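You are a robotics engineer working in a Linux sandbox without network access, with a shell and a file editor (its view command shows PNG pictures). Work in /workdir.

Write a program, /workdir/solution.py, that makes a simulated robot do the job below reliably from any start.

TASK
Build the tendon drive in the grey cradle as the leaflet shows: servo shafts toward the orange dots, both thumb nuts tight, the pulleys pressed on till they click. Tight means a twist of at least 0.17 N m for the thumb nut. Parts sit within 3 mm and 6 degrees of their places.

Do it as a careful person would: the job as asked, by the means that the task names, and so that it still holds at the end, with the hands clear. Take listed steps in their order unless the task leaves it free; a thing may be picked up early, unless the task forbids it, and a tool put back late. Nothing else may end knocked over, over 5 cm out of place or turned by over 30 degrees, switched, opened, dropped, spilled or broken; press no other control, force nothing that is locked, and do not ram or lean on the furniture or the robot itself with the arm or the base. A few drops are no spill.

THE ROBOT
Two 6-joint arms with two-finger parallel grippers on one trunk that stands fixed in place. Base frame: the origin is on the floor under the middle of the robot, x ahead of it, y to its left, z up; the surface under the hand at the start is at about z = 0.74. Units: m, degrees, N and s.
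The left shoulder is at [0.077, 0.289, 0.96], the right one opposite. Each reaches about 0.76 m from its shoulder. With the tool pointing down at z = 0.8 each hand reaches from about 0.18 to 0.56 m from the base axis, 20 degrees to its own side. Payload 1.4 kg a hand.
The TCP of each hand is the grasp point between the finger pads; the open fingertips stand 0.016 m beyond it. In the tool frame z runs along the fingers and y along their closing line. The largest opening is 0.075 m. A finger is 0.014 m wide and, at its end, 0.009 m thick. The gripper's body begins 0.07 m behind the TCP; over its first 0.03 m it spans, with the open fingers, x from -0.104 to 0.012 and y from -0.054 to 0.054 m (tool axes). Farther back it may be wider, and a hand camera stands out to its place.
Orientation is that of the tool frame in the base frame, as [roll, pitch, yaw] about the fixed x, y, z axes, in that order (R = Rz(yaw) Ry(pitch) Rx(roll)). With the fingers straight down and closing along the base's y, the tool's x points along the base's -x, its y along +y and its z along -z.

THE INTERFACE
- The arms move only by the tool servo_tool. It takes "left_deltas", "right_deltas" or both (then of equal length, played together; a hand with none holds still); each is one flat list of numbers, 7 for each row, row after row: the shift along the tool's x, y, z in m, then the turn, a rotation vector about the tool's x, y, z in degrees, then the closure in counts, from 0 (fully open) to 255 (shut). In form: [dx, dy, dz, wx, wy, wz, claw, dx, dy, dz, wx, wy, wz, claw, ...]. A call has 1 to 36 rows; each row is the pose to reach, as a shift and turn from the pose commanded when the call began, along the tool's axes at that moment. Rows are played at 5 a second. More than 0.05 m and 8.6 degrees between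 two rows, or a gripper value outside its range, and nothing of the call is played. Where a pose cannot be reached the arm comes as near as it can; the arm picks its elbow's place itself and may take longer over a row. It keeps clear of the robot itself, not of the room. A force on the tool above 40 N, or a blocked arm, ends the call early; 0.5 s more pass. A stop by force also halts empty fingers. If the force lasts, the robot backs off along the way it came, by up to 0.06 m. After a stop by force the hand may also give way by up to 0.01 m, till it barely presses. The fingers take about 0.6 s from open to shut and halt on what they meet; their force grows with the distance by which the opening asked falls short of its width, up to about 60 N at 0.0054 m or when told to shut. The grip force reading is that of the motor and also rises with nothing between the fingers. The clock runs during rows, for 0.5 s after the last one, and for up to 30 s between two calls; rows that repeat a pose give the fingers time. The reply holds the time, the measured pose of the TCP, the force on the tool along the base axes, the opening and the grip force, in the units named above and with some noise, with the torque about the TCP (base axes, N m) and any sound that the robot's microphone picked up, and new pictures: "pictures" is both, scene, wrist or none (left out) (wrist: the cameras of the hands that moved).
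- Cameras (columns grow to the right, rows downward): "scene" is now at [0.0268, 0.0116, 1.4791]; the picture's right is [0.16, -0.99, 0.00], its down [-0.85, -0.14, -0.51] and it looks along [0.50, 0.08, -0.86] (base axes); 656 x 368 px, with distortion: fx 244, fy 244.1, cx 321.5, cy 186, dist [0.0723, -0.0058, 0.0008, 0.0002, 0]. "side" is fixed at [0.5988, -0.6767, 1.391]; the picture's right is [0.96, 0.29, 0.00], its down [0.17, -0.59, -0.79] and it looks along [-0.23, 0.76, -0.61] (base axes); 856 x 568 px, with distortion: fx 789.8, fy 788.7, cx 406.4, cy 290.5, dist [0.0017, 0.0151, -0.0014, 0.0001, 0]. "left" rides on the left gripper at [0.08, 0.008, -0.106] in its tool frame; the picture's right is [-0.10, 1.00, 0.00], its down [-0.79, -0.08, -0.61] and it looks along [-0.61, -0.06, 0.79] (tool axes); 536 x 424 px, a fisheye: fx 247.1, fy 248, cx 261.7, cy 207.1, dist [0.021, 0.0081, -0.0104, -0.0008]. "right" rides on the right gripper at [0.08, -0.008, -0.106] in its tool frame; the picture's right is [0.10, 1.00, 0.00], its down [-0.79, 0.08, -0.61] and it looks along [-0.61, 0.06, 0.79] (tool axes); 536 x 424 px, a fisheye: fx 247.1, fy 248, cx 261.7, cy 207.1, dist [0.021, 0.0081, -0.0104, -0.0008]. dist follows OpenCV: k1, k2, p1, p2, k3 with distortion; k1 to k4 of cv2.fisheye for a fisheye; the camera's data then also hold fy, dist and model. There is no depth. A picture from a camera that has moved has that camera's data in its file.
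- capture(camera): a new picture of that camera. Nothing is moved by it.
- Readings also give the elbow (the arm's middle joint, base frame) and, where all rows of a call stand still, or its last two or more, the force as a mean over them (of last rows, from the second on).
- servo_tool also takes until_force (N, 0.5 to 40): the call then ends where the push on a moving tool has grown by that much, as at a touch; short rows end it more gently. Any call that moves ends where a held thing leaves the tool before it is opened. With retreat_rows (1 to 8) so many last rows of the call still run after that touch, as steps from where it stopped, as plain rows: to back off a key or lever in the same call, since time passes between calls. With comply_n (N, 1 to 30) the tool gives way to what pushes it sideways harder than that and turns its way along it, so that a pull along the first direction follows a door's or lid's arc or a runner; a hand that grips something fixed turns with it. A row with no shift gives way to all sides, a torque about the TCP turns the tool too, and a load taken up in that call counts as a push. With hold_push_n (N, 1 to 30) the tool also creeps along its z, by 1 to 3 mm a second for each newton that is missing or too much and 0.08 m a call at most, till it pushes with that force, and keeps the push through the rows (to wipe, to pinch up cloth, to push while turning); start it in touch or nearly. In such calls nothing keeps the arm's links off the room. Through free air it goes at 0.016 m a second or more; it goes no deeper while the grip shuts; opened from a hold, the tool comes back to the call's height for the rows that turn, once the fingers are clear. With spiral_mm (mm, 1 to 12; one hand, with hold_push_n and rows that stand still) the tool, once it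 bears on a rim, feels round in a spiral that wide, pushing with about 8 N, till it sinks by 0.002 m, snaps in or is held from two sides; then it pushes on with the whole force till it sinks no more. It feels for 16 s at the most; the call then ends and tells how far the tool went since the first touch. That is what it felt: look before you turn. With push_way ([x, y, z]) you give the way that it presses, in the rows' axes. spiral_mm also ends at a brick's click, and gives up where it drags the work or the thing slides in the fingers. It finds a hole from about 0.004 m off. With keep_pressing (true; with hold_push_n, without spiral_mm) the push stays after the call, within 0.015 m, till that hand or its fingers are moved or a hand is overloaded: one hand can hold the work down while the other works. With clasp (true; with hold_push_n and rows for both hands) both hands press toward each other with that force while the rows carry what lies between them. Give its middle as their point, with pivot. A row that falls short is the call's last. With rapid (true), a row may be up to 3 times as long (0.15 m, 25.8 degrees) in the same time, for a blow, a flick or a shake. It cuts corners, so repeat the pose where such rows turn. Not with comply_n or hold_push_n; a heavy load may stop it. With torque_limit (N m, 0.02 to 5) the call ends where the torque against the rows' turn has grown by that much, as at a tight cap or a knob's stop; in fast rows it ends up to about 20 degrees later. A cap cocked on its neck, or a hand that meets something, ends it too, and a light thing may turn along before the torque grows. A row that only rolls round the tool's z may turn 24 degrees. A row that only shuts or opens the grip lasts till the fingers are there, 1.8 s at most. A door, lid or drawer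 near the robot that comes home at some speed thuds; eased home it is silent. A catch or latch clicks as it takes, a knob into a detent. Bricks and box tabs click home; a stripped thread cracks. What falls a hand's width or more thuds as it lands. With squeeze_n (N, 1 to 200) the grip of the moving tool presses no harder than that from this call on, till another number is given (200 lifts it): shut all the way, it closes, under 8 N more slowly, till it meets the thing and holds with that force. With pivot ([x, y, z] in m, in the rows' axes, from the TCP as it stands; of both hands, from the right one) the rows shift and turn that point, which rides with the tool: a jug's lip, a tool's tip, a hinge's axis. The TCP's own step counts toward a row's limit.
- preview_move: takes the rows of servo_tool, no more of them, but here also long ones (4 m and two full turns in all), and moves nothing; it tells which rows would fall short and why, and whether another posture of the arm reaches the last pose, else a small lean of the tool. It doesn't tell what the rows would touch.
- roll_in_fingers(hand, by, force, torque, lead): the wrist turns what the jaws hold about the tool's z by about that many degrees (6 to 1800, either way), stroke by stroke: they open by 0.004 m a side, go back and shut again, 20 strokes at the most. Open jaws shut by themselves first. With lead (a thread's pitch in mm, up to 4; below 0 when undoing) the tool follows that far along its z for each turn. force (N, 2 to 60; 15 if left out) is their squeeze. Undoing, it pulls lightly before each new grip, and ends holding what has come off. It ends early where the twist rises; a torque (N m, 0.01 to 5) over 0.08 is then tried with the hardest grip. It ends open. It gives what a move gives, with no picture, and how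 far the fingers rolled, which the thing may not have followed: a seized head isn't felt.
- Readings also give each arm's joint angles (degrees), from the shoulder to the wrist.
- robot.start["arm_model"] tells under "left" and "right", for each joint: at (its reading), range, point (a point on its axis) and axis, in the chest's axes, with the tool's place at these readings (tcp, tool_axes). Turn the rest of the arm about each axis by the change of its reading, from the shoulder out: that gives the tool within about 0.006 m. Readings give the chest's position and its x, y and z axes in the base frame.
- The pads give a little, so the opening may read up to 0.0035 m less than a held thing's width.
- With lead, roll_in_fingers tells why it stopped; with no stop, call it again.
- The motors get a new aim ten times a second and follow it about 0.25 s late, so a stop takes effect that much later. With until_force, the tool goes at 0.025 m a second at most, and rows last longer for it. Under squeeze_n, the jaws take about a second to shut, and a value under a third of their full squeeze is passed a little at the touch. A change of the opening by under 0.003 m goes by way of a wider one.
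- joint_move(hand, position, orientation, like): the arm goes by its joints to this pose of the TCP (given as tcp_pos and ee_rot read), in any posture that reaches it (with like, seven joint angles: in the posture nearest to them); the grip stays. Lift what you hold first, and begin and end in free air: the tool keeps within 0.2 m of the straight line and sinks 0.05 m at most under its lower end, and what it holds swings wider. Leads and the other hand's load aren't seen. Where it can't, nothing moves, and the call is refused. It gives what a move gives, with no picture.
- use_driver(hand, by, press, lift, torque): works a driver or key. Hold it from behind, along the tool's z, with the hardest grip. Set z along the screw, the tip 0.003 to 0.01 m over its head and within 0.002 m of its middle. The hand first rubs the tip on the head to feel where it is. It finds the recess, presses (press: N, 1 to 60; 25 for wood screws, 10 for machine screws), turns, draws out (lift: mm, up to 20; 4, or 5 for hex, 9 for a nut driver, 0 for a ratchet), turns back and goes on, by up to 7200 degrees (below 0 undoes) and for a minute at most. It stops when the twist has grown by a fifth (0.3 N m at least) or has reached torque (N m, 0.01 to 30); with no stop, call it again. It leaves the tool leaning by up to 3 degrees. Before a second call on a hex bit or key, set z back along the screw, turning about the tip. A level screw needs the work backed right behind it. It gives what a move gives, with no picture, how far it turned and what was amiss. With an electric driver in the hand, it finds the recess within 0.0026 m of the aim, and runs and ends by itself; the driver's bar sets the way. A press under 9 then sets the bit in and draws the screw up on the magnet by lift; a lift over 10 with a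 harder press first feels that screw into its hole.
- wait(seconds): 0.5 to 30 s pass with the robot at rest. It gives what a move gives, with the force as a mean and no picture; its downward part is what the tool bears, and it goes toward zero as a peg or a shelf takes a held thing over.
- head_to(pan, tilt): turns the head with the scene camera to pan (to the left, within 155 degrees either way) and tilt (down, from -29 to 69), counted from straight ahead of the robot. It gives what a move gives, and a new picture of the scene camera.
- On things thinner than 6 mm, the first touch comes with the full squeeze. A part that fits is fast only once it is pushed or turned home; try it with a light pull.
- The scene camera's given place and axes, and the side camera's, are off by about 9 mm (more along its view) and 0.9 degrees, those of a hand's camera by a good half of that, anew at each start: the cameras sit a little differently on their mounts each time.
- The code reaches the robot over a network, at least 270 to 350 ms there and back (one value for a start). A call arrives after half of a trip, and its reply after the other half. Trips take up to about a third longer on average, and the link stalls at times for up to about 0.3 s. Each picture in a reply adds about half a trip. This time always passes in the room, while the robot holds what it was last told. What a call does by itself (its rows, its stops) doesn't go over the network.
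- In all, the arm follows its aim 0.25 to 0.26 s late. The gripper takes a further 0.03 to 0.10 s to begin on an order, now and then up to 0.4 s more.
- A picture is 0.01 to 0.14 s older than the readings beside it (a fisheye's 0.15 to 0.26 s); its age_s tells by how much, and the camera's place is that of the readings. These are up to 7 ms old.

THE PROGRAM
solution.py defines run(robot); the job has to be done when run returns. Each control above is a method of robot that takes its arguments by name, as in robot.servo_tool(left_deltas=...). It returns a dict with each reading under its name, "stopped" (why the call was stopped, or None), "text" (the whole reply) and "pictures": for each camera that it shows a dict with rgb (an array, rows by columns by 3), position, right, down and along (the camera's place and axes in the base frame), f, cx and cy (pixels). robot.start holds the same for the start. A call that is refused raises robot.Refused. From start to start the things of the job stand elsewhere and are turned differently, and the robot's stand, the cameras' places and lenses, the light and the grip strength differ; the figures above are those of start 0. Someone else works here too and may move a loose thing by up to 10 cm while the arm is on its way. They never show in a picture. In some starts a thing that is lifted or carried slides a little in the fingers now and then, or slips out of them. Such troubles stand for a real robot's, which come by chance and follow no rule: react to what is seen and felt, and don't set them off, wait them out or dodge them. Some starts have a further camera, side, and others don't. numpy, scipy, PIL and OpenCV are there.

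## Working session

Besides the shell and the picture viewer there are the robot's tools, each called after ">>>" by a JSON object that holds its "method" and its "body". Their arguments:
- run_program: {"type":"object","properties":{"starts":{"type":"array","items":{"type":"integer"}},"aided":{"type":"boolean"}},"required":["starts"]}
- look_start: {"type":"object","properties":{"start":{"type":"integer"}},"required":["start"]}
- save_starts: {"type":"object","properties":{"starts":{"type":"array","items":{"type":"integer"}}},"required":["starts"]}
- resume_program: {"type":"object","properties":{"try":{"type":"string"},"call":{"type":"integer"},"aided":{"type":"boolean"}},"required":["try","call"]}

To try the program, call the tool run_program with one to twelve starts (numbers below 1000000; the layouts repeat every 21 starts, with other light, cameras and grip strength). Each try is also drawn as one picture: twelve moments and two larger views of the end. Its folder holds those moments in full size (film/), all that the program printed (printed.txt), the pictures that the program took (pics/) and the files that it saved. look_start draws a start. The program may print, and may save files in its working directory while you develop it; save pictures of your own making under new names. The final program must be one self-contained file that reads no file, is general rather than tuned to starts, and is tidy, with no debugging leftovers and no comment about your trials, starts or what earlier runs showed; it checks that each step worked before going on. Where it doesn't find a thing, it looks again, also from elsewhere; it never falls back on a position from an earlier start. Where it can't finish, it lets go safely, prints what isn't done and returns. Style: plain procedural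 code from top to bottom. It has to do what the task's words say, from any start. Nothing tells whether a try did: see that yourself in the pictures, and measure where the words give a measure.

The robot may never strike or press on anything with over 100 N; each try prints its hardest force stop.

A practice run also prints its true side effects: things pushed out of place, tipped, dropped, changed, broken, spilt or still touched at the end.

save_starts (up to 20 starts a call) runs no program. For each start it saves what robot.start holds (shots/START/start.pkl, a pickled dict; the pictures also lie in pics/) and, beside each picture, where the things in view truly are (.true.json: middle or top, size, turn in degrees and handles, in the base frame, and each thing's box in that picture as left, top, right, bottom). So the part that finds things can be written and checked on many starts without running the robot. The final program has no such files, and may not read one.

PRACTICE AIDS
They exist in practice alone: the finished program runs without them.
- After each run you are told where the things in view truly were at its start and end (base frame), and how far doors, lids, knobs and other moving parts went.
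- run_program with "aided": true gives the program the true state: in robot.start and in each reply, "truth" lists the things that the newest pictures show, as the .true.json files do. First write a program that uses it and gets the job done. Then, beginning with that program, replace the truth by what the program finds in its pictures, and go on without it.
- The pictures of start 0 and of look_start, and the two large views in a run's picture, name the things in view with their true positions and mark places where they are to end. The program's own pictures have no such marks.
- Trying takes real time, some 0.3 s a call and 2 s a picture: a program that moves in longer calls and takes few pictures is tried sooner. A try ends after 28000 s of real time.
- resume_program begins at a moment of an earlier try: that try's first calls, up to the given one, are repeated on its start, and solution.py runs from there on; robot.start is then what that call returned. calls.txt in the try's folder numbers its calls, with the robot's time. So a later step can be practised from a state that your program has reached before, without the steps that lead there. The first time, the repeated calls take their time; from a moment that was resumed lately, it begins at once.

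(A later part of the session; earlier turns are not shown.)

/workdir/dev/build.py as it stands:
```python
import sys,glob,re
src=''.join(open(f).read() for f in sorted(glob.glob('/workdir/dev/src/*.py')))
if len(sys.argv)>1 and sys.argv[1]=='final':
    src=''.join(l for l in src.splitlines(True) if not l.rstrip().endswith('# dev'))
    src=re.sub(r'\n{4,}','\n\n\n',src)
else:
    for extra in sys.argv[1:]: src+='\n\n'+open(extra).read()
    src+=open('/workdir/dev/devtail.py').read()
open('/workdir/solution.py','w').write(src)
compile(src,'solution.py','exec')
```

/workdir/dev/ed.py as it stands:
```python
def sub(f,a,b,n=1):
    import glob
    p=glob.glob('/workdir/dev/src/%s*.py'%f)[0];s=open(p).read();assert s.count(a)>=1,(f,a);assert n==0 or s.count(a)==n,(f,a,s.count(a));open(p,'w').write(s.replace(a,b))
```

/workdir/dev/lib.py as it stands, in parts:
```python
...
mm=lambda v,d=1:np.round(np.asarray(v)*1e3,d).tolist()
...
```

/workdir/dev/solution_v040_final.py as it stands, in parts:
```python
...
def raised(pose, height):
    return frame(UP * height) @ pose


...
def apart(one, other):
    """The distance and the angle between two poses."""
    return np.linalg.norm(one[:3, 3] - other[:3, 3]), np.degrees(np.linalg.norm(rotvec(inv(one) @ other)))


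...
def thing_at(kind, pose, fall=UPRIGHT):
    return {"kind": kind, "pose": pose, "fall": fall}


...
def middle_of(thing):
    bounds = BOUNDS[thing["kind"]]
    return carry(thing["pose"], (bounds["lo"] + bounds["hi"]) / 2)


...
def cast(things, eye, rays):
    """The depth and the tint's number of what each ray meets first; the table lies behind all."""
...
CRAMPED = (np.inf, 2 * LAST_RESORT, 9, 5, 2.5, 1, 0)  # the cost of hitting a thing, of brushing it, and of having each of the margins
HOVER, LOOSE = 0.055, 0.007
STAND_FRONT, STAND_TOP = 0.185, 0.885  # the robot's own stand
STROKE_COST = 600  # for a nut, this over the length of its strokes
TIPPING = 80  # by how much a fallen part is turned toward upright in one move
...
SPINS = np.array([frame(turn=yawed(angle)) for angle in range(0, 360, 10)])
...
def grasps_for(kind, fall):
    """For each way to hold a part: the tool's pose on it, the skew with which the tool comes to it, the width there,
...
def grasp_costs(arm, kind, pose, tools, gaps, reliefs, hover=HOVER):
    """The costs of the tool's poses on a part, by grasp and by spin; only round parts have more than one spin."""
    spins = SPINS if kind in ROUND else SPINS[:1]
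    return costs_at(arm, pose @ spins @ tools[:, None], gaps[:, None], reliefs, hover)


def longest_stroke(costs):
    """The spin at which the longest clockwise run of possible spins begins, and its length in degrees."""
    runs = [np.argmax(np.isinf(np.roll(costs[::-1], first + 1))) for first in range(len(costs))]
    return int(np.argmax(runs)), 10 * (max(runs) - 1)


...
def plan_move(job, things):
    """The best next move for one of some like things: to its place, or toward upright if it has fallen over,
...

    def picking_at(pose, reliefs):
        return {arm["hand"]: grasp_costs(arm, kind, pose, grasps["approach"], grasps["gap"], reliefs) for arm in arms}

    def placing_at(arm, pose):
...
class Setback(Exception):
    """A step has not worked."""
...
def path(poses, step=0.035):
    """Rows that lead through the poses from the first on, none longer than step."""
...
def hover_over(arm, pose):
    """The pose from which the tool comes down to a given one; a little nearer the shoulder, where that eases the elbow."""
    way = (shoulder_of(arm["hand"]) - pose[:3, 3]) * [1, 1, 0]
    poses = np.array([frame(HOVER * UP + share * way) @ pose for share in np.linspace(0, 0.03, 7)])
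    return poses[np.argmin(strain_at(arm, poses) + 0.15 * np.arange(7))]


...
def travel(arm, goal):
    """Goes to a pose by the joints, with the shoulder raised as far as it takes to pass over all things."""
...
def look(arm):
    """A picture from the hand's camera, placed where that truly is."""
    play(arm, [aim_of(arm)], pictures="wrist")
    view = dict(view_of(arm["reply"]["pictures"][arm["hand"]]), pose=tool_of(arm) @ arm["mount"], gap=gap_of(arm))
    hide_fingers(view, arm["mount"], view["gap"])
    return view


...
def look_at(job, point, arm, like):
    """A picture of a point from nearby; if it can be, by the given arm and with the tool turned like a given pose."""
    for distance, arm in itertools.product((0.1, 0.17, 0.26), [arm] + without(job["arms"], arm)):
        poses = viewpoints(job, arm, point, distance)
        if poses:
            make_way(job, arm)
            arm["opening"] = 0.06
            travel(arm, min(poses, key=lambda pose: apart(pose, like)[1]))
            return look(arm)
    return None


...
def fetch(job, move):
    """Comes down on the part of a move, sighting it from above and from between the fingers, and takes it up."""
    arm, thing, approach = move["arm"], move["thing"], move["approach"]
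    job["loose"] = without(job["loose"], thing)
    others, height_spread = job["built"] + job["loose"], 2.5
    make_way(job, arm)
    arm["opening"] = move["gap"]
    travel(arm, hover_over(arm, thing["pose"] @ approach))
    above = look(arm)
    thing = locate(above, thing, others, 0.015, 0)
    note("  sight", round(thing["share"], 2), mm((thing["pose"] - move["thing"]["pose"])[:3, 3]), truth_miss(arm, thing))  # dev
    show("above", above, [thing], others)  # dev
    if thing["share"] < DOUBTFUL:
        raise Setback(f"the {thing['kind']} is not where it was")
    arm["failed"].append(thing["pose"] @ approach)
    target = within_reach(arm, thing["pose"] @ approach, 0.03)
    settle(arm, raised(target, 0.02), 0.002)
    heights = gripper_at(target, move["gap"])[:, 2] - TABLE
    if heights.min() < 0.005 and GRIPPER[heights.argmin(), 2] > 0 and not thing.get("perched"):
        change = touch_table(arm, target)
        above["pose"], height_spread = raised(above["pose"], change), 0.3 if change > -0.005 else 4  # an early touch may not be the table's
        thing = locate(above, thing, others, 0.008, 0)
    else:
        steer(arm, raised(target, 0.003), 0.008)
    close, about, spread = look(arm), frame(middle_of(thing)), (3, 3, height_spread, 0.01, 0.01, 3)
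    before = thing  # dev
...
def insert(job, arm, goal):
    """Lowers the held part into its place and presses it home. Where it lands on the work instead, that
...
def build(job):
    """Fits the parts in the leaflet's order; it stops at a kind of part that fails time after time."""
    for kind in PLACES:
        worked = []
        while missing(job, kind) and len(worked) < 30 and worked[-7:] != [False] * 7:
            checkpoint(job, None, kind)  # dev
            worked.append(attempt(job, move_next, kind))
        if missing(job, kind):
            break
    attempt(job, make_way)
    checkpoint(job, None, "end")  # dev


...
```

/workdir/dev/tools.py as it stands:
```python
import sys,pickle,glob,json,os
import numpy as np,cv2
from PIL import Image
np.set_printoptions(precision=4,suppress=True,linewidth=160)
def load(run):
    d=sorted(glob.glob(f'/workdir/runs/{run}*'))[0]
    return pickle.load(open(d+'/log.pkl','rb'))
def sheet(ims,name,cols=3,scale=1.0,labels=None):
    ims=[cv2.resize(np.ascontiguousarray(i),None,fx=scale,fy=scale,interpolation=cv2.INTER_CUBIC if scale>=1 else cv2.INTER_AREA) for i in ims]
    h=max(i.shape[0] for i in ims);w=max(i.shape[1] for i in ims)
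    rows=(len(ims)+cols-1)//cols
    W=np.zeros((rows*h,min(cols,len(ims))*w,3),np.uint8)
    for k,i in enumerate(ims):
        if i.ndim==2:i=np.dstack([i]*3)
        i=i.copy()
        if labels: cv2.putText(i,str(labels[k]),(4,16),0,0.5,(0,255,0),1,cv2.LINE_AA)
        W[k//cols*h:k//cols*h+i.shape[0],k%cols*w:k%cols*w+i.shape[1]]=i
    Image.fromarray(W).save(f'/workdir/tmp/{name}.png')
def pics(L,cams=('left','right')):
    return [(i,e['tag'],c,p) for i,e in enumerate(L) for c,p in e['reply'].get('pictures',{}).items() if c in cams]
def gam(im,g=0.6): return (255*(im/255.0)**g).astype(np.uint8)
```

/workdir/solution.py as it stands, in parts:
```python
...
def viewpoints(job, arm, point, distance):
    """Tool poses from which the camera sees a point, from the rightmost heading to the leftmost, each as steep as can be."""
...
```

```bash
cd /workdir; for s in 242 237 234; do ls runs/042_start$s/pics | grep png | sed 's/.png//' | tr '\n' ' '; echo; echo; done
```

```text
000_left 000_right 000_scene 000_side 006_scene 009_left 012_left 016_left 023_right 026_right 030_right 035_scene 038_left 040_left 048_left 058_left 060_left 072_left 076_scene 079_left 081_left 087_left 093_left 104_scene 106_left 109_left 114_left 123_left 125_left 138_left 141_scene 144_left 147_left 150_left 160_left 170_scene 172_left 174_left 180_left 186_left 189_left 197_left 201_scene 203_left 206_left 211_left 217_left 220_left 229_left 234_scene 236_left 238_left 243_left 252_left 254_left 261_left 376_left 380_scene 382_left 384_left 389_scene 391_left 393_left 401_left 407_left 410_left 417_left 545_left 549_scene 552_left 554_left 559_left 567_left 569_left 580_left 583_scene 585_left 587_left 595_left 600_left 602_left 611_left 615_scene 617_left 619_left 627_left 632_left 634_left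 640_left 651_left 663_left 

000_left 000_right 000_scene 000_side 006_scene 009_left 012_left 016_left 023_right 026_right 030_right 035_scene 038_left 040_left 045_left 055_left 058_left 071_left 075_scene 078_left 080_left 085_left 096_left 106_scene 108_left 111_left 114_left 124_left 127_left 133_left 147_left 150_scene 152_left 154_left 158_left 164_left 167_left 177_left 180_scene 182_left 184_left 190_left 197_left 200_left 211_left 216_scene 219_left 221_left 230_left 238_left 240_left 245_left 253_left 258_left 375_left 378_scene 380_right 382_right 389_right 399_right 401_right 408_right 549_right 553_scene 556_left 558_left 567_left 574_left 577_left 588_left 591_scene 593_left 595_left 603_left 608_left 610_left 622_left 625_scene 627_left 629_left 637_left 643_scene 645_left 647_left 656_left 662_left 664_left 674_left 

000_left 000_right 000_scene 000_side 006_scene 009_left 012_left 016_left 022_right 025_right 029_right 033_scene 036_left 038_left 042_left 052_left 055_left 063_left 076_left 080_scene 083_left 085_left 089_left 099_left 110_scene 112_left 115_left 118_left 126_left 128_left 140_left 144_scene 146_right 150_right 158_scene 160_right 162_right 166_right 173_right 183_scene 185_right 187_right 193_right 201_right 203_right 215_right 219_scene 221_right 223_right 226_right 234_right 236_right 248_right 251_scene 253_right 256_right 264_right 270_right 281_scene 283_left 285_left 291_left 299_left 301_left 307_left 312_left 320_left 328_left 436_left 439_scene 442_left 445_left 450_left 460_left 470_scene 472_right 474_right 479_right 487_right 489_right 496_right 616_right 620_scene 622_right 624_right 631_right 640_right 642_right 651_right 656_scene 658_left 660_left 668_left 673_left 675_left 683_left 686_scene 688_right 690_right 695_right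 700_right 710_scene 712_right 714_right 719_right 726_right 728_right 739_right 
```

```bash
cd /workdir; cat > tmp/t90.py <<'EOF'
import sys;sys.path.insert(0,'/workdir/dev')
from tools import *
names=[(242,n) for n in '382_left 384_left 391_left 393_left'.split()]+[(237,n) for n in '627_left 629_left 637_left 645_left'.split()]+[(234,n) for n in '146_right 150_right 160_right 162_right'.split()]
ims=[gam(np.array(Image.open(f'/workdir/runs/042_start{s}/pics/{n}.png').convert('RGB')),0.8) for s,n in names]
sheet(ims,'a',4,0.75,[f'{s} {n}' for s,n in names])
EOF
python3 tmp/t90.py
```

```text
(no output)
```

View /workdir/tmp/a.png

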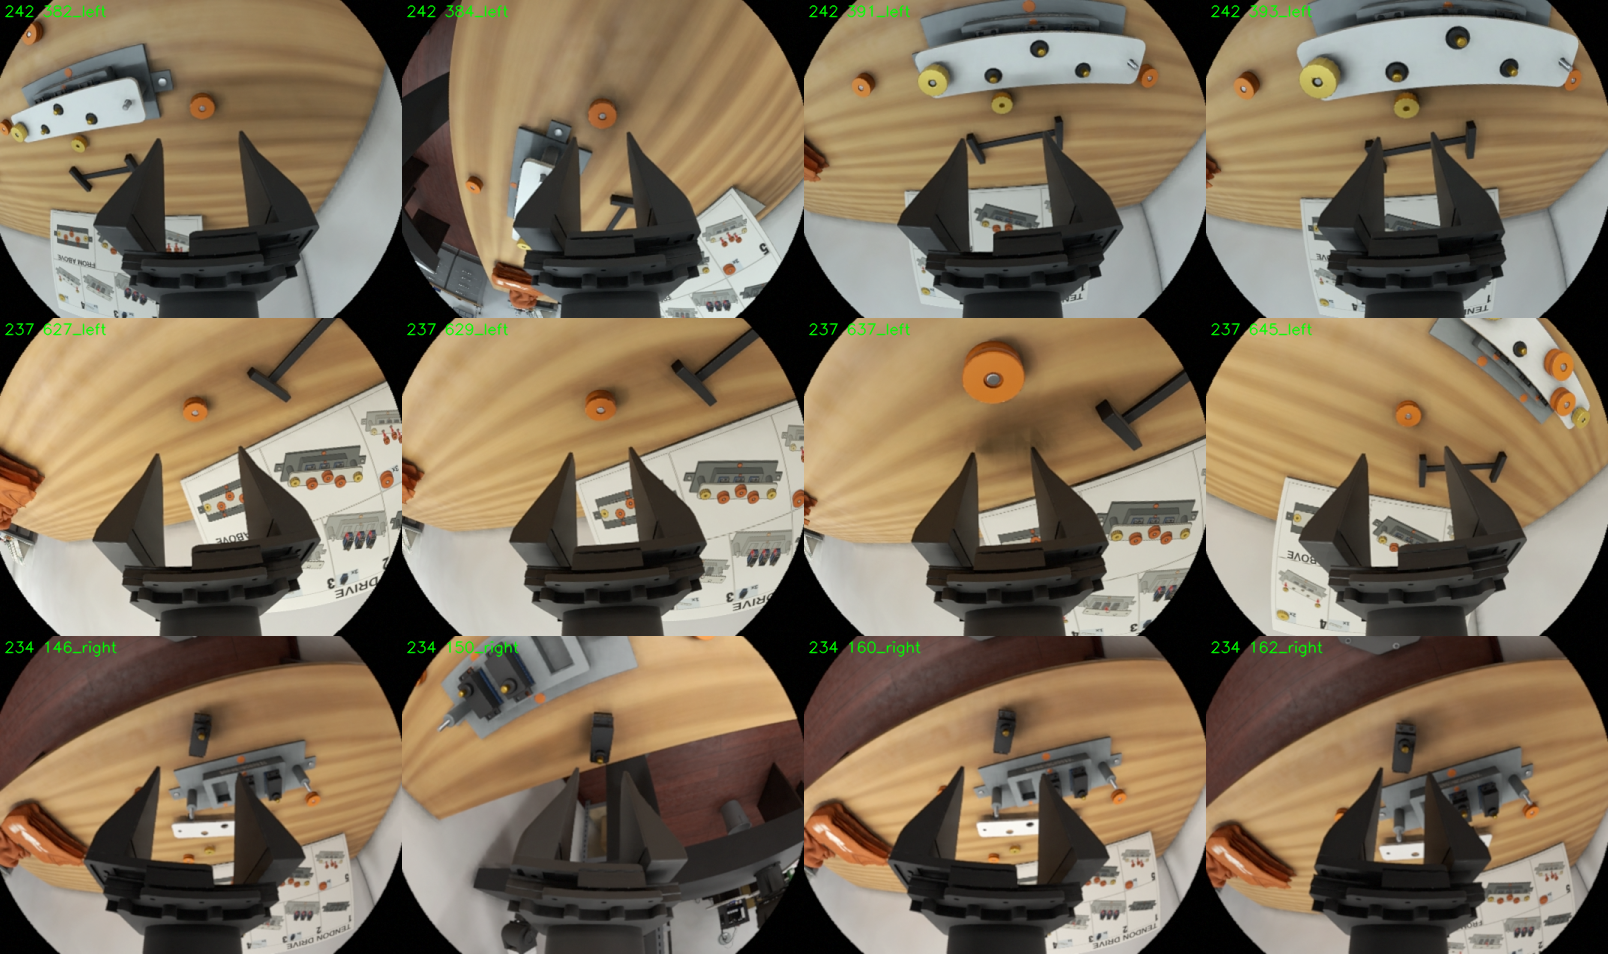

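```bash
cd /workdir; cat > tmp/e91.py <<'EOF'
import sys; sys.path.insert(0,'/workdir/dev')
from ed import sub
sub('4', '''def longest_stroke(costs):''', '''def view_blocked(job, arm, point, poses):
    """For a stack of tool poses, whether the work in the cradle hides a point from the hand's camera."""
    eyes = (poses @ arm["mount"])[..., :3, 3]
    return (cast(job["built"], point, (eyes - point).reshape(-1, 3))[0] < 1).reshape(eyes.shape[:-1])


def picking_costs(job, arm, thing, reliefs):
    """Like grasp_costs, for taking a part up; the camera should see it from above and from between the fingers."""
    grasps = grasps_for(thing["kind"], thing["fall"])
    costs = grasp_costs(arm, thing["kind"], thing["pose"], grasps["approach"], grasps["gap"], reliefs)
    poses = thing["pose"] @ SPINS[:costs.shape[1]] @ grasps["approach"][:, None]
    return costs + sum(cost * view_blocked(job, arm, middle_of(thing), raised(poses, height)) for height, cost in BLOCKED_VIEWS)


def longest_stroke(costs):''')
sub('4', '''HOVER, LOOSE = 0.055, 0.007
''', '''HOVER, LOOSE = 0.055, 0.007
BLOCKED_VIEWS = ((HOVER, 12), (0.005, 4))  # the cost of not seeing a part from these heights over its grasp
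''')
sub('4', '''    def picking_at(pose, reliefs):
        return {arm["hand"]: grasp_costs(arm, kind, pose, grasps["approach"], grasps["gap"], reliefs) for arm in arms}
''', '''    def picking_at(pose, reliefs):
        return {arm["hand"]: picking_costs(job, arm, thing_at(kind, pose, fall), reliefs) for arm in arms}
''')
sub('5', '''    """A picture of a point from nearby; if it can be, by the given arm and with the tool turned like a given pose."""''',
 '''    """A picture of a point from nearby; if it can be, by the given arm, with a free view and with the tool turned like a given pose."""''')
sub('5', '''            travel(arm, min(poses, key=lambda pose: apart(pose, like)[1]))''',
 '''            travel(arm, min(poses, key=lambda pose: apart(pose, like)[1] + 180 * view_blocked(job, arm, point, pose)))''')
sub('7', '''    travel(arm, hover_over(arm, thing["pose"] @ approach))
    above = look(arm)
''', '''    arm["failed"].append(thing["pose"] @ approach)
    travel(arm, hover_over(arm, thing["pose"] @ approach))
    above = look(arm)
''')
sub('7', '''        raise Setback(f"the {thing['kind']} is not where it was")
    arm["failed"].append(thing["pose"] @ approach)
    target =''', '''        raise Setback(f"the {thing['kind']} is not where it was")
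    target =''')
sub('8', '''len(worked) < 30 and worked[-7:] != [False] * 7:''', '''len(worked) < 30 and worked[-10:] != [False] * 10:''')
EOF
python3 tmp/e91.py; cat > tmp/t91.py <<'EOF'
import sys;sys.path.insert(0,'/workdir/dev')
from lib import *
part=int(sys.argv[1]);n=0;t0=time.time()
for f in sorted(glob.glob('/workdir/runs/040_*/notes.txt')+glob.glob('/workdir/runs/039_*/notes.txt')):
    L=open(f).read().split('\n');d=os.path.dirname(f)
    for i,l in enumerate(L):
        if 'CHECKPOINT held' in l:
            n+=1
            if n%2!=part: continue
            job,move=pickle.load(open(d+'/state%03d.pkl'%int(l.split()[0]),'rb'))
            for a in job['arms']: a['load']=None
            th=move['thing'];job['loose'].append(th);t=time.time()
            p=th['pose']@move['approach']
            b=[bool(view_blocked(job,move['arm'],middle_of(th),raised(p,h))) for h,c in BLOCKED_VIEWS]
            if not any(b): continue
            new=plan_move(job,[th]);q=th['pose']@new['approach']
            b2=[bool(view_blocked(job,new['arm'],middle_of(th),raised(q,h))) for h,c in BLOCKED_VIEWS]
            sights=[x.split('sight')[1][:11] for x in L[i-12:i] if 'sight' in x]
            print(d[-12:],th['kind'][:2],mm(th['pose'][:2,3],0),'old',move['arm']['hand'],move['place'],b,round(move['cost'],1),sights,'| new',new['arm']['hand'],new['place'],b2,round(new['cost'],1),'%.0fs'%(time.time()-t),flush=True)
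print(n,time.time()-t0)
EOF
(python3 tmp/t91.py 0 > tmp/o0.txt 2>&1 &) ; sleep 3; python3 tmp/t91.py 1 > tmp/o1.txt 2>&1; sleep 10; cat tmp/o0.txt tmp/o1.txt
```

```text
039_start194 nu [445.0, -102.0] old right 0 [True, True] 13.1 [' 0.98 [ 0.4', ' 0.0 0.98 ['] | new right None [False, False] 15.8 30s
277 31.166967153549194
039_start179 nu [558.0, 114.0] old left 1 [False, True] 6.6 [' 0.79 [ 1.4', ' 0.68 0.82 '] | new left 1 [False, False] 8.2 1s
040_start219 nu [504.0, -104.0] old left 1 [False, True] 10.4 [' 0.81 [ 0.3', ' 0.0 0.89 ['] | new left None [False, False] 12.6 21s
277 22.612245798110962
```

```bash
cd /workdir; rm -rf dev/src_v043; cp -r dev/src dev/src_v043; cp solution.py dev/solution_v042_final.py; python3 dev/build.py final; cat > tmp/chk.py <<'EOF'
import ast,re
s=open('/workdir/solution.py').read();t=ast.parse(s)
names=[n.name for n in t.body if isinstance(n,(ast.FunctionDef,ast.ClassDef))]
for n in t.body:
    if isinstance(n,ast.Assign):
        for x in ast.walk(n.targets[0]):
            if isinstance(x,ast.Name): names.append(x.id)
print('unused',[n for n in names if len(re.findall(r'\b'+n+r'\b',s))<2],'lines',s.count('\n'),'max',max(map(len,s.split('\n'))))
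print('leftovers',re.findall(r'# dev|note\(|show\(|truth|open\(|pickle',s))
import importlib.util
sp=importlib.util.spec_from_file_location('s','/workdir/solution.py');m=importlib.util.module_from_spec(sp);sp.loader.exec_module(m)
import pickle,glob,numpy as np
job,move=pickle.load(open('/workdir/runs/040_start219/state366.pkl','rb'))
a=move['arm'];a['load']=None;pt=m.middle_of(move['thing'])
P=m.viewpoints(job,a,pt,0.1);print([(round(m.apart(p,P[0])[1]+180*m.view_blocked(job,a,pt,p))) for p in P])
EOF
python3 tmp/chk.py; diff dev/solution_v042_final.py solution.py
```

```text
unused [] lines 1652 max 160
leftovers []
[0, 22, 32, 219, 50, 58, 66, 75, 85, 93, 102, 111, 120]
606a607
> BLOCKED_VIEWS = ((HOVER, 12), (0.005, 4))  # the cost of not seeing a part from these heights over its grasp
710a712,725
> def view_blocked(job, arm, point, poses):
>     """For a stack of tool poses, whether the work in the cradle hides a point from the hand's camera."""
>     eyes = (poses @ arm["mount"])[..., :3, 3]
>     return (cast(job["built"], point, (eyes - point).reshape(-1, 3))[0] < 1).reshape(eyes.shape[:-1])
> 
> 
> def picking_costs(job, arm, thing, reliefs):
>     """Like grasp_costs, for taking a part up; the camera should see it from above and from between the fingers."""
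>     grasps = grasps_for(thing["kind"], thing["fall"])
>     costs = grasp_costs(arm, thing["kind"], thing["pose"], grasps["approach"], grasps["gap"], reliefs)
>     poses = thing["pose"] @ SPINS[:costs.shape[1]] @ grasps["approach"][:, None]
>     return costs + sum(cost * view_blocked(job, arm, middle_of(thing), raised(poses, height)) for height, cost in BLOCKED_VIEWS)
> 
> 
769c784
<         return {arm["hand"]: grasp_costs(arm, kind, pose, grasps["approach"], grasps["gap"], reliefs) for arm in arms}
---
>         return {arm["hand"]: picking_costs(job, arm, thing_at(kind, pose, fall), reliefs) for arm in arms}
1001c1016
<     """A picture of a point from nearby; if it can be, by the given arm and with the tool turned like a given pose."""
---
>     """A picture of a point from nearby; if it can be, by the given arm, with a free view and with the tool turned like a given pose."""
1007c1022
<             travel(arm, min(poses, key=lambda pose: apart(pose, like)[1]))
---
>             travel(arm, min(poses, key=lambda pose: apart(pose, like)[1] + 180 * view_blocked(job, arm, point, pose)))
1326a1342
>     arm["failed"].append(thing["pose"] @ approach)
1332d1347
<     arm["failed"].append(thing["pose"] @ approach)
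1624c1639
<         while missing(job, kind) and len(worked) < 30 and worked[-7:] != [False] * 7:
---
>         while missing(job, kind) and len(worked) < 30 and worked[-10:] != [False] * 10:
```

>>> {"method": "run_program", "body": {"starts": [250,251,252,253,254,255,256,257,258,259,261,263], "aided": false}}

```text
start 250: the program ran to its end; ended at 1067 s after 523 calls; force stops 0; side effects: none; picture: runs/043_start250/film.png
truly, at the start (base frame, m): servo middle [0.507, 0.191, 0.765], turned 44.0 degrees; servo middle [0.338, 0.239, 0.765], turned -28.0 degrees; servo middle [0.484, 0.259, 0.765], turned -110.0 degrees; clamp plate middle [0.502, -0.072, 0.756], turned -88.0 degrees; thumb nut middle [0.336, -0.089, 0.746], turned 32.0 degrees; thumb nut middle [0.49, 0.111, 0.746], turned -60.0 degrees; tendon pulley middle [0.308, 0.169, 0.747], turned 9.0 degrees; tendon pulley middle [0.403, -0.145, 0.747], turned -13.0 degrees; tendon pulley middle [0.276, 0.044, 0.747], turned 111.0 degrees; plate rest middle [0.502, -0.072, 0.747], turned -88.0 degrees
truly, at the end (base frame, m): servo middle [0.386, 0.05, 0.771], turned 90.0 degrees; servo middle [0.386, 0.088, 0.771], turned -90.0 degrees; servo middle [0.386, 0.012, 0.771], turned -90.0 degrees; clamp plate middle [0.386, 0.051, 0.785], turned -90.0 degrees; thumb nut middle [0.386, 0.135, 0.794], turned -113.0 degrees; thumb nut middle [0.386, -0.035, 0.794], turned 162.0 degrees; tendon pulley middle [0.396, 0.088, 0.796], turned 8.0 degrees; tendon pulley middle [0.396, 0.012, 0.796], turned 147.0 degrees; tendon pulley middle [0.376, 0.05, 0.796], turned 101.0 degrees; folded orange t-shirt middle [0.416, -0.487, 0.792], turned -90.0 degrees; folded orange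 t-shirt middle [0.417, -0.492, 0.771], turned -89.0 degrees
The tendon drive is built.

start 251: the program ran to its end; ended at 1282 s after 627 calls; force stops 0; side effects: none; picture: runs/043_start251/film.png
truly, at the start (base frame, m): servo middle [0.595, 0.304, 0.765], turned -9.0 degrees; servo middle [0.443, 0.345, 0.765], turned 63.0 degrees; servo middle [0.478, 0.275, 0.765], turned 41.0 degrees; clamp plate middle [0.59, 0.105, 0.756], turned -77.0 degrees; thumb nut middle [0.61, -0.126, 0.746], turned -169.0 degrees; thumb nut middle [0.556, -0.155, 0.746], turned -131.0 degrees; tendon pulley middle [0.342, 0.045, 0.747], turned 35.0 degrees; tendon pulley middle [0.388, -0.051, 0.747], turned 15.0 degrees; tendon pulley middle [0.332, 0.187, 0.747], turned -92.0 degrees; plate rest middle [0.59, 0.105, 0.747], turned -77.0 degrees
truly, at the end (base frame, m): servo middle [0.436, 0.062, 0.771], turned -90.0 degrees; servo middle [0.436, 0.1, 0.771], turned 90.0 degrees; servo middle [0.436, 0.138, 0.771], turned -90.0 degrees; clamp plate middle [0.436, 0.1, 0.785], turned -90.0 degrees; thumb nut middle [0.436, 0.185, 0.794], turned -137.0 degrees; thumb nut middle [0.436, 0.015, 0.794], turned 122.0 degrees; tendon pulley middle [0.446, 0.062, 0.796], turned 76.0 degrees; tendon pulley middle [0.446, 0.138, 0.796], turned 46.0 degrees; tendon pulley middle [0.426, 0.1, 0.796], turned -141.0 degrees; folded orange t-shirt middle [0.466, -0.437, 0.792], turned -90.0 degrees; folded orange t-shirt middle [0.466, -0.442, 0.771], turned -89.0 degrees
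The tendon drive is built.

start 252: the program ran to its end; ended at 1362 s after 644 calls; force stops 0; side effects: none; picture: runs/043_start252/film.png
truly, at the start (base frame, m): servo middle [0.375, 0.268, 0.765], turned 27.0 degrees; servo middle [0.517, -0.002, 0.765], turned -150.0 degrees; servo middle [0.344, -0.042, 0.765], turned -167.0 degrees; clamp plate middle [0.61, 0.054, 0.756], turned -95.0 degrees; thumb nut middle [0.417, -0.233, 0.746], turned -107.0 degrees; thumb nut middle [0.383, -0.167, 0.746], turned -78.0 degrees; tendon pulley middle [0.487, -0.118, 0.747], turned 179.0 degrees; tendon pulley middle [0.591, -0.109, 0.747], turned -72.0 degrees; tendon pulley middle [0.664, -0.085, 0.747], turned -58.0 degrees; plate rest middle [0.61, 0.054, 0.747], turned -95.0 degrees
truly, at the end (base frame, m): servo middle [0.436, -0.038, 0.771], turned -90.0 degrees; servo middle [0.436, 0.038, 0.771], turned -90.0 degrees; servo middle [0.436, 0.0, 0.771], turned 90.0 degrees; clamp plate middle [0.436, 0.001, 0.785], turned -90.0 degrees; thumb nut middle [0.436, 0.085, 0.794], turned 32.0 degrees; thumb nut middle [0.436, -0.085, 0.794], turned -34.0 degrees; tendon pulley middle [0.426, 0.0, 0.796], turned 170.0 degrees; tendon pulley middle [0.446, 0.038, 0.796], turned -33.0 degrees; tendon pulley middle [0.446, -0.038, 0.796], turned 69.0 degrees
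The tendon drive is built.

start 253: the program ran to its end; ended at 1620 s after 804 calls; force stops 0; side effects: none; picture: runs/043_start253/film.png
truly, at the start (base frame, m): servo middle [0.388, -0.049, 0.765], turned 69.0 degrees; servo middle [0.606, 0.22, 0.765], turned -130.0 degrees; servo middle [0.484, 0.239, 0.765], turned 38.0 degrees; clamp plate middle [0.634, 0.069, 0.756], turned -77.0 degrees; thumb nut middle [0.495, -0.105, 0.746], turned 57.0 degrees; thumb nut middle [0.432, -0.129, 0.746], turned -167.0 degrees; tendon pulley middle [0.652, -0.141, 0.747], turned 173.0 degrees; tendon pulley middle [0.633, -0.197, 0.747], turned -63.0 degrees; tendon pulley middle [0.5, -0.195, 0.747], turned 61.0 degrees; plate rest middle [0.634, 0.069, 0.747], turned -77.0 degrees
truly, at the end (base frame, m): servo middle [0.486, 0.088, 0.771], turned -90.0 degrees; servo middle [0.486, 0.012, 0.771], turned -90.0 degrees; servo middle [0.486, 0.05, 0.771], turned 90.0 degrees; clamp plate middle [0.486, 0.05, 0.785], turned -90.0 degrees; thumb nut middle [0.486, 0.135, 0.794], turned 89.0 degrees; thumb nut middle [0.486, -0.035, 0.794], turned 166.0 degrees; tendon pulley middle [0.496, 0.088, 0.796], turned -155.0 degrees; tendon pulley middle [0.476, 0.05, 0.796], turned -12.0 degrees; tendon pulley middle [0.496, 0.012, 0.796], turned 113.0 degrees
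the nut does not go in
The tendon drive is built.

start 254: the program ran to its end; ended at 1309 s after 615 calls; force stops 0; side effects: none; picture: runs/043_start254/film.png
truly, at the start (base frame, m): servo middle [0.511, 0.019, 0.765], turned 23.0 degrees; servo middle [0.324, 0.02, 0.765], turned 157.0 degrees; servo middle [0.404, 0.173, 0.765], turned -60.0 degrees; clamp plate middle [0.581, 0.0, 0.756], turned -90.0 degrees; thumb nut middle [0.583, -0.151, 0.746], turned -154.0 degrees; thumb nut middle [0.644, 0.072, 0.746], turned -24.0 degrees; tendon pulley middle [0.371, -0.158, 0.747], turned -128.0 degrees; tendon pulley middle [0.585, -0.268, 0.747], turned 123.0 degrees; tendon pulley middle [0.52, 0.157, 0.747], turned -56.0 degrees; plate rest middle [0.581, 0.0, 0.747], turned -90.0 degrees
truly, at the end (base frame, m): servo middle [0.436, -0.038, 0.771], turned -90.0 degrees; servo middle [0.436, 0.0, 0.771], turned 90.0 degrees; servo middle [0.436, 0.038, 0.771], turned -90.0 degrees; clamp plate middle [0.436, 0.0, 0.785], turned -90.0 degrees; thumb nut middle [0.436, -0.085, 0.794], turned 149.0 degrees; thumb nut middle [0.436, 0.085, 0.794], turned -168.0 degrees; tendon pulley middle [0.446, -0.038, 0.796], turned 33.0 degrees; tendon pulley middle [0.426, 0.0, 0.796], turned -145.0 degrees; tendon pulley middle [0.446, 0.038, 0.796], turned 125.0 degrees
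The tendon drive is built.

start 255: the program ran to its end; ended at 1481 s after 655 calls; force stops 0; side effects: none; picture: runs/043_start255/film.png
truly, at the start (base frame, m): servo middle [0.388, -0.043, 0.765], turned 63.0 degrees; servo middle [0.469, 0.207, 0.765], turned 120.0 degrees; servo middle [0.393, 0.048, 0.765], turned 85.0 degrees; clamp plate middle [0.584, -0.053, 0.756], turned -103.0 degrees; thumb nut middle [0.676, -0.105, 0.746], turned -77.0 degrees; thumb nut middle [0.695, -0.004, 0.746], turned -34.0 degrees; tendon pulley middle [0.468, -0.169, 0.747], turned 13.0 degrees; tendon pulley middle [0.702, -0.167, 0.747], turned 69.0 degrees; tendon pulley middle [0.569, 0.125, 0.747], turned 1.0 degrees; plate rest middle [0.584, -0.053, 0.747], turned -103.0 degrees
truly, at the end (base frame, m): servo middle [0.486, -0.038, 0.771], turned -90.0 degrees; servo middle [0.486, 0.039, 0.771], turned -90.0 degrees; servo middle [0.486, 0.001, 0.771], turned 90.0 degrees; clamp plate middle [0.486, 0.001, 0.785], turned -90.0 degrees; thumb nut middle [0.486, -0.085, 0.794], turned -119.0 degrees; thumb nut middle [0.486, 0.085, 0.794], turned 88.0 degrees; tendon pulley middle [0.476, 0.001, 0.796], turned -135.0 degrees; tendon pulley middle [0.496, -0.038, 0.796], turned -139.0 degrees; tendon pulley middle [0.496, 0.039, 0.796], turned -69.0 degrees
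the fingers missed the nut
The tendon drive is built.

start 256: the program ran to its end; ended at 1627 s after 755 calls; force stops 1, the hardest at 40 N; side effects: none; picture: runs/043_start256/film.png
truly, at the start (base frame, m): servo middle [0.383, 0.057, 0.765], turned -29.0 degrees; servo middle [0.491, -0.126, 0.765], turned 156.0 degrees; servo middle [0.523, 0.291, 0.765], turned 151.0 degrees; clamp plate middle [0.671, 0.08, 0.756], turned -114.0 degrees; thumb nut middle [0.544, 0.186, 0.746], turned 51.0 degrees; thumb nut middle [0.699, -0.175, 0.746], turned -175.0 degrees; tendon pulley middle [0.592, -0.12, 0.747], turned -151.0 degrees; tendon pulley middle [0.715, -0.059, 0.747], turned 42.0 degrees; tendon pulley middle [0.424, -0.108, 0.747], turned 148.0 degrees; folded orange t-shirt middle [0.516, -0.487, 0.792], turned -90.0 degrees; folded orange t-shirt middle [0.516, -0.492, 0.771], turned -89.0 degrees; folded orange t-shirt middle [0.516, -0.487, 0.75], turned -91.0 degrees
truly, at the end (base frame, m): servo middle [0.486, 0.05, 0.771], turned 90.0 degrees; servo middle [0.486, 0.012, 0.771], turned -90.0 degrees; servo middle [0.486, 0.088, 0.771], turned -90.0 degrees; clamp plate middle [0.486, 0.051, 0.785], turned -90.0 degrees; thumb nut middle [0.486, 0.135, 0.794], turned -72.0 degrees; thumb nut middle [0.486, -0.035, 0.794], turned -123.0 degrees; tendon pulley middle [0.476, 0.05, 0.796], turned -65.0 degrees; tendon pulley middle [0.496, 0.088, 0.796], turned 54.0 degrees; tendon pulley middle [0.496, 0.012, 0.796], turned 170.0 degrees
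the right arm did not get there: stopped in row 4 (right hand): the force on the tool passed its limit at 40 N (the readings are from after the stop); the commanded pose is now the measured one
the pulley is not where it was
The tendon drive is built.

start 257: the program ran to its end; ended at 1106 s after 547 calls; force stops 0; side effects: none; picture: runs/043_start257/film.png
truly, at the start (base frame, m): servo middle [0.457, 0.302, 0.765], turned 28.0 degrees; servo middle [0.536, 0.24, 0.765], turned 73.0 degrees; servo middle [0.496, 0.152, 0.765], turned 101.0 degrees; clamp plate middle [0.576, -0.049, 0.756], turned -57.0 degrees; thumb nut middle [0.362, -0.018, 0.746], turned 147.0 degrees; thumb nut middle [0.382, -0.171, 0.746], turned -100.0 degrees; tendon pulley middle [0.336, 0.093, 0.747], turned 36.0 degrees; tendon pulley middle [0.514, -0.185, 0.747], turned 33.0 degrees; tendon pulley middle [0.605, -0.221, 0.747], turned 69.0 degrees; plate rest middle [0.576, -0.049, 0.747], turned -57.0 degrees
truly, at the end (base frame, m): servo middle [0.436, 0.038, 0.771], turned -90.0 degrees; servo middle [0.436, -0.038, 0.771], turned -90.0 degrees; servo middle [0.436, 0.0, 0.771], turned 90.0 degrees; clamp plate middle [0.436, 0.0, 0.785], turned -91.0 degrees; thumb nut middle [0.436, 0.085, 0.794], turned -141.0 degrees; thumb nut middle [0.436, -0.085, 0.794], turned -52.0 degrees; tendon pulley middle [0.446, 0.038, 0.796], turned 17.0 degrees; tendon pulley middle [0.446, -0.038, 0.796], turned 44.0 degrees; tendon pulley middle [0.426, 0.0, 0.796], turned 151.0 degrees
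The tendon drive is built.

start 258: the program ran to its end; ended at 1317 s after 638 calls; force stops 0; side effects: none; picture: runs/043_start258/film.png
truly, at the start (base frame, m): servo middle [0.399, 0.368, 0.765], turned 11.0 degrees; servo middle [0.307, 0.319, 0.765], turned 135.0 degrees; servo middle [0.293, 0.233, 0.765], turned 122.0 degrees; clamp plate middle [0.563, 0.197, 0.756], turned -59.0 degrees; thumb nut middle [0.312, -0.043, 0.746], turned 44.0 degrees; thumb nut middle [0.607, -0.086, 0.746], turned 130.0 degrees; tendon pulley middle [0.317, 0.017, 0.747], turned 169.0 degrees; tendon pulley middle [0.583, 0.053, 0.747], turned -4.0 degrees; tendon pulley middle [0.455, -0.047, 0.747], turned 16.0 degrees; folded orange t-shirt middle [0.416, -0.387, 0.792], turned -90.0 degrees; folded orange t-shirt middle [0.417, -0.392, 0.771], turned -89.0 degrees; folded orange t-shirt middle [0.416, -0.386, 0.75], turned -91.0 degrees; plate rest middle [0.563, 0.197, 0.747], turned -59.0 degrees
truly, at the end (base frame, m): servo middle [0.386, 0.15, 0.771], turned 90.0 degrees; servo middle [0.386, 0.188, 0.771], turned -90.0 degrees; servo middle [0.386, 0.112, 0.771], turned -90.0 degrees; clamp plate middle [0.385, 0.15, 0.785], turned -90.0 degrees; thumb nut middle [0.386, 0.235, 0.794], turned 128.0 degrees; thumb nut middle [0.386, 0.065, 0.794], turned -162.0 degrees; tendon pulley middle [0.376, 0.15, 0.796], turned -19.0 degrees; tendon pulley middle [0.396, 0.112, 0.796], turned -163.0 degrees; tendon pulley middle [0.396, 0.188, 0.796], turned -153.0 degrees; folded orange t-shirt middle [0.416, -0.387, 0.792], turned -90.0 degrees; folded orange t-shirt middle [0.417, -0.392, 0.771], turned -89.0 degrees; folded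 orange t-shirt middle [0.416, -0.386, 0.75], turned -91.0 degrees
the pulley is not where it was
The tendon drive is built.

start 259: the program ran to its end; ended at 1334 s after 609 calls; force stops 0; side effects: none; picture: runs/043_start259/film.png
truly, at the start (base frame, m): servo middle [0.332, -0.008, 0.765], turned -157.0 degrees; servo middle [0.503, 0.229, 0.765], turned 70.0 degrees; servo middle [0.637, 0.237, 0.765], turned -57.0 degrees; clamp plate middle [0.542, 0.094, 0.756], turned -72.0 degrees; thumb nut middle [0.558, -0.039, 0.746], turned 88.0 degrees; thumb nut middle [0.662, -0.012, 0.746], turned -4.0 degrees; tendon pulley middle [0.61, -0.222, 0.747], turned 61.0 degrees; tendon pulley middle [0.457, -0.239, 0.747], turned 163.0 degrees; tendon pulley middle [0.455, -0.152, 0.747], turned 171.0 degrees; plate rest middle [0.542, 0.094, 0.747], turned -72.0 degrees
truly, at the end (base frame, m): servo middle [0.436, 0.0, 0.771], turned 90.0 degrees; servo middle [0.436, 0.038, 0.771], turned -90.0 degrees; servo middle [0.436, -0.038, 0.771], turned -90.0 degrees; clamp plate middle [0.436, 0.0, 0.785], turned -90.0 degrees; thumb nut middle [0.436, -0.085, 0.794], turned 37.0 degrees; thumb nut middle [0.436, 0.085, 0.794], turned -168.0 degrees; tendon pulley middle [0.446, 0.038, 0.796], turned 129.0 degrees; tendon pulley middle [0.446, -0.038, 0.796], turned -9.0 degrees; tendon pulley middle [0.426, 0.0, 0.796], turned 168.0 degrees
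The tendon drive is built.

start 261: the program ran to its end; ended at 1458 s after 665 calls; force stops 0; side effects: none; picture: runs/043_start261/film.png
truly, at the start (base frame, m): servo middle [0.686, 0.289, 0.765], turned 113.0 degrees; servo middle [0.435, 0.229, 0.765], turned -120.0 degrees; servo middle [0.443, 0.343, 0.765], turned -39.0 degrees; clamp plate middle [0.619, 0.15, 0.756], turned -93.0 degrees; thumb nut middle [0.442, -0.204, 0.746], turned -34.0 degrees; thumb nut middle [0.505, -0.099, 0.746], turned 146.0 degrees; tendon pulley middle [0.44, -0.149, 0.747], turned -59.0 degrees; tendon pulley middle [0.407, 0.098, 0.747], turned -95.0 degrees; tendon pulley middle [0.718, 0.069, 0.747], turned -173.0 degrees; folded orange t-shirt middle [0.516, -0.487, 0.792], turned -90.0 degrees; folded orange t-shirt middle [0.516, -0.492, 0.771], turned -89.0 degrees; folded orange t-shirt middle [0.516, -0.487, 0.75], turned -91.0 degrees; plate rest middle [0.619, 0.15, 0.747], turned -93.0 degrees
truly, at the end (base frame, m): servo middle [0.486, 0.05, 0.771], turned 90.0 degrees; servo middle [0.486, 0.088, 0.771], turned -90.0 degrees; servo middle [0.486, 0.012, 0.771], turned -90.0 degrees; clamp plate middle [0.486, 0.05, 0.785], turned -90.0 degrees; thumb nut middle [0.486, -0.035, 0.794], turned -108.0 degrees; thumb nut middle [0.486, 0.135, 0.794], turned 113.0 degrees; tendon pulley middle [0.496, 0.012, 0.796], turned -47.0 degrees; tendon pulley middle [0.496, 0.088, 0.796], turned -145.0 degrees; tendon pulley middle [0.476, 0.05, 0.796], turned 88.0 degrees
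The tendon drive is built.

start 263: the program ran to its end; ended at 1183 s after 574 calls; force stops 0; side effects: none; picture: runs/043_start263/film.png
truly, at the start (base frame, m): servo middle [0.763, 0.372, 0.765], turned -54.0 degrees; servo middle [0.458, 0.41, 0.765], turned 86.0 degrees; servo middle [0.665, 0.336, 0.765], turned -126.0 degrees; clamp plate middle [0.625, 0.127, 0.756], turned -83.0 degrees; thumb nut middle [0.406, 0.247, 0.746], turned -172.0 degrees; thumb nut middle [0.553, 0.113, 0.746], turned 86.0 degrees; tendon pulley middle [0.379, 0.115, 0.747], turned 112.0 degrees; tendon pulley middle [0.521, 0.302, 0.747], turned 124.0 degrees; tendon pulley middle [0.488, -0.048, 0.747], turned -75.0 degrees; folded orange t-shirt middle [0.516, -0.387, 0.792], turned -90.0 degrees; folded orange t-shirt middle [0.516, -0.392, 0.771], turned -89.0 degrees; folded orange t-shirt middle [0.516, -0.387, 0.75], turned -91.0 degrees
truly, at the end (base frame, m): servo middle [0.486, 0.112, 0.771], turned -90.0 degrees; servo middle [0.486, 0.15, 0.771], turned 90.0 degrees; servo middle [0.486, 0.188, 0.771], turned -90.0 degrees; clamp plate middle [0.487, 0.15, 0.785], turned -90.0 degrees; thumb nut middle [0.486, 0.065, 0.794], turned 146.0 degrees; thumb nut middle [0.486, 0.235, 0.794], turned 177.0 degrees; tendon pulley middle [0.476, 0.15, 0.796], turned -76.0 degrees; tendon pulley middle [0.496, 0.188, 0.796], turned 116.0 degrees; tendon pulley middle [0.496, 0.112, 0.796], turned -94.0 degrees; folded orange t-shirt middle [0.516, -0.387, 0.792], turned -90.0 degrees
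The tendon drive is built.
```

```bash
cd /workdir; for s in 256 253 255; do ls runs/043_start$s/pics | grep png | sed 's/.png//' | tr '\n' ' '; echo; echo; done; grep -v -E "^[0-9]+ [0-9.]+ s (servo_tool|joint_move|head_to)$" runs/043_start256/calls.txt | head
```

```text
000_left 000_right 000_scene 000_side 006_scene 009_left 012_left 016_left 022_right 025_right 029_right 033_scene 037_left 040_left 043_left 054_left 057_left 068_left 072_scene 075_left 079_left 084_left 095_left 105_scene 107_left 110_left 113_left 120_left 122_left 134_left 138_scene 140_right 143_right 146_right 155_right 164_scene 166_right 168_right 172_right 178_right 180_right 191_right 195_scene 199_right 201_right 208_right 215_right 220_right 230_scene 233_right 236_right 245_right 253_right 264_scene 266_left 268_left 273_left 282_left 284_left 296_left 301_scene 303_left 305_left 312_left 320_left 322_left 327_left 335_left 452_left 455_scene 457_right 460_right 469_right 477_right 486_scene 488_right 490_right 495_right 502_right 504_right 511_right 636_right 640_scene 642_right 644_right 649_right 655_right 657_right 666_right 677_right 680_scene 682_right 684_right 689_scene 691_right 693_right 700_right 707_right 709_right 718_right 728_right 745_right 748_scene 751_right 753_right 758_right 764_right 774_scene 776_left 778_left 786_left 791_left 793_left 805_left 

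000_left 000_right 000_scene 000_side 006_scene 009_left 012_left 016_left 022_right 025_right 029_right 033_scene 036_left 038_left 045_left 053_left 056_left 064_left 078_left 082_scene 085_left 087_left 091_left 103_left 113_scene 115_left 118_left 121_left 131_left 133_left 146_left 149_scene 151_left 153_left 159_left 165_left 167_left 179_left 182_scene 185_left 187_left 195_left 205_left 214_scene 216_left 218_left 223_left 230_left 232_left 244_left 247_scene 249_right 251_right 257_right 265_right 267_right 274_right 404_right 409_scene 411_right 417_left 419_left 424_left 433_left 435_left 443_left 450_left 460_left 466_left 475_left 481_left 489_left 497_left 504_left 512_left 518_left 526_left 534_left 540_left 550_scene 553_left 555_left 561_left 570_left 579_scene 581_left 583_left 588_left 593_left 595_left 601_left 729_left 732_scene 734_right 736_right 741_right 748_right 750_right 762_right 765_scene 767_right 769_right 775_right 780_right 782_right 793_right 796_scene 798_right 800_right 807_right 813_right 824_scene 826_left 828_left 834_left 841_left 843_left 855_left 

000_left 000_right 000_scene 000_side 006_scene 009_left 012_left 016_left 022_right 025_right 029_right 033_scene 036_left 042_right 047_left 052_left 059_left 062_left 072_left 076_scene 078_left 081_left 084_left 093_left 103_scene 105_left 110_right 112_right 116_right 127_right 129_right 134_right 144_right 148_scene 150_left 152_left 156_left 163_left 165_left 177_left 181_scene 183_right 185_right 190_right 196_right 198_right 209_right 212_scene 215_right 217_right 223_right 231_scene 233_right 235_right 240_right 250_right 252_right 258_right 378_right 381_scene 384_left 387_left 390_left 399_left 408_scene 410_left 412_left 417_left 424_left 426_left 434_left 563_left 567_scene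 569_right 571_right 578_right 587_right 589_right 600_right 604_scene 606_left 608_left 614_left 622_left 624_left 631_left 641_left 644_scene 646_right 648_right 653_right 661_right 670_scene 672_right 674_right 680_right 687_right 689_right 701_right 
```

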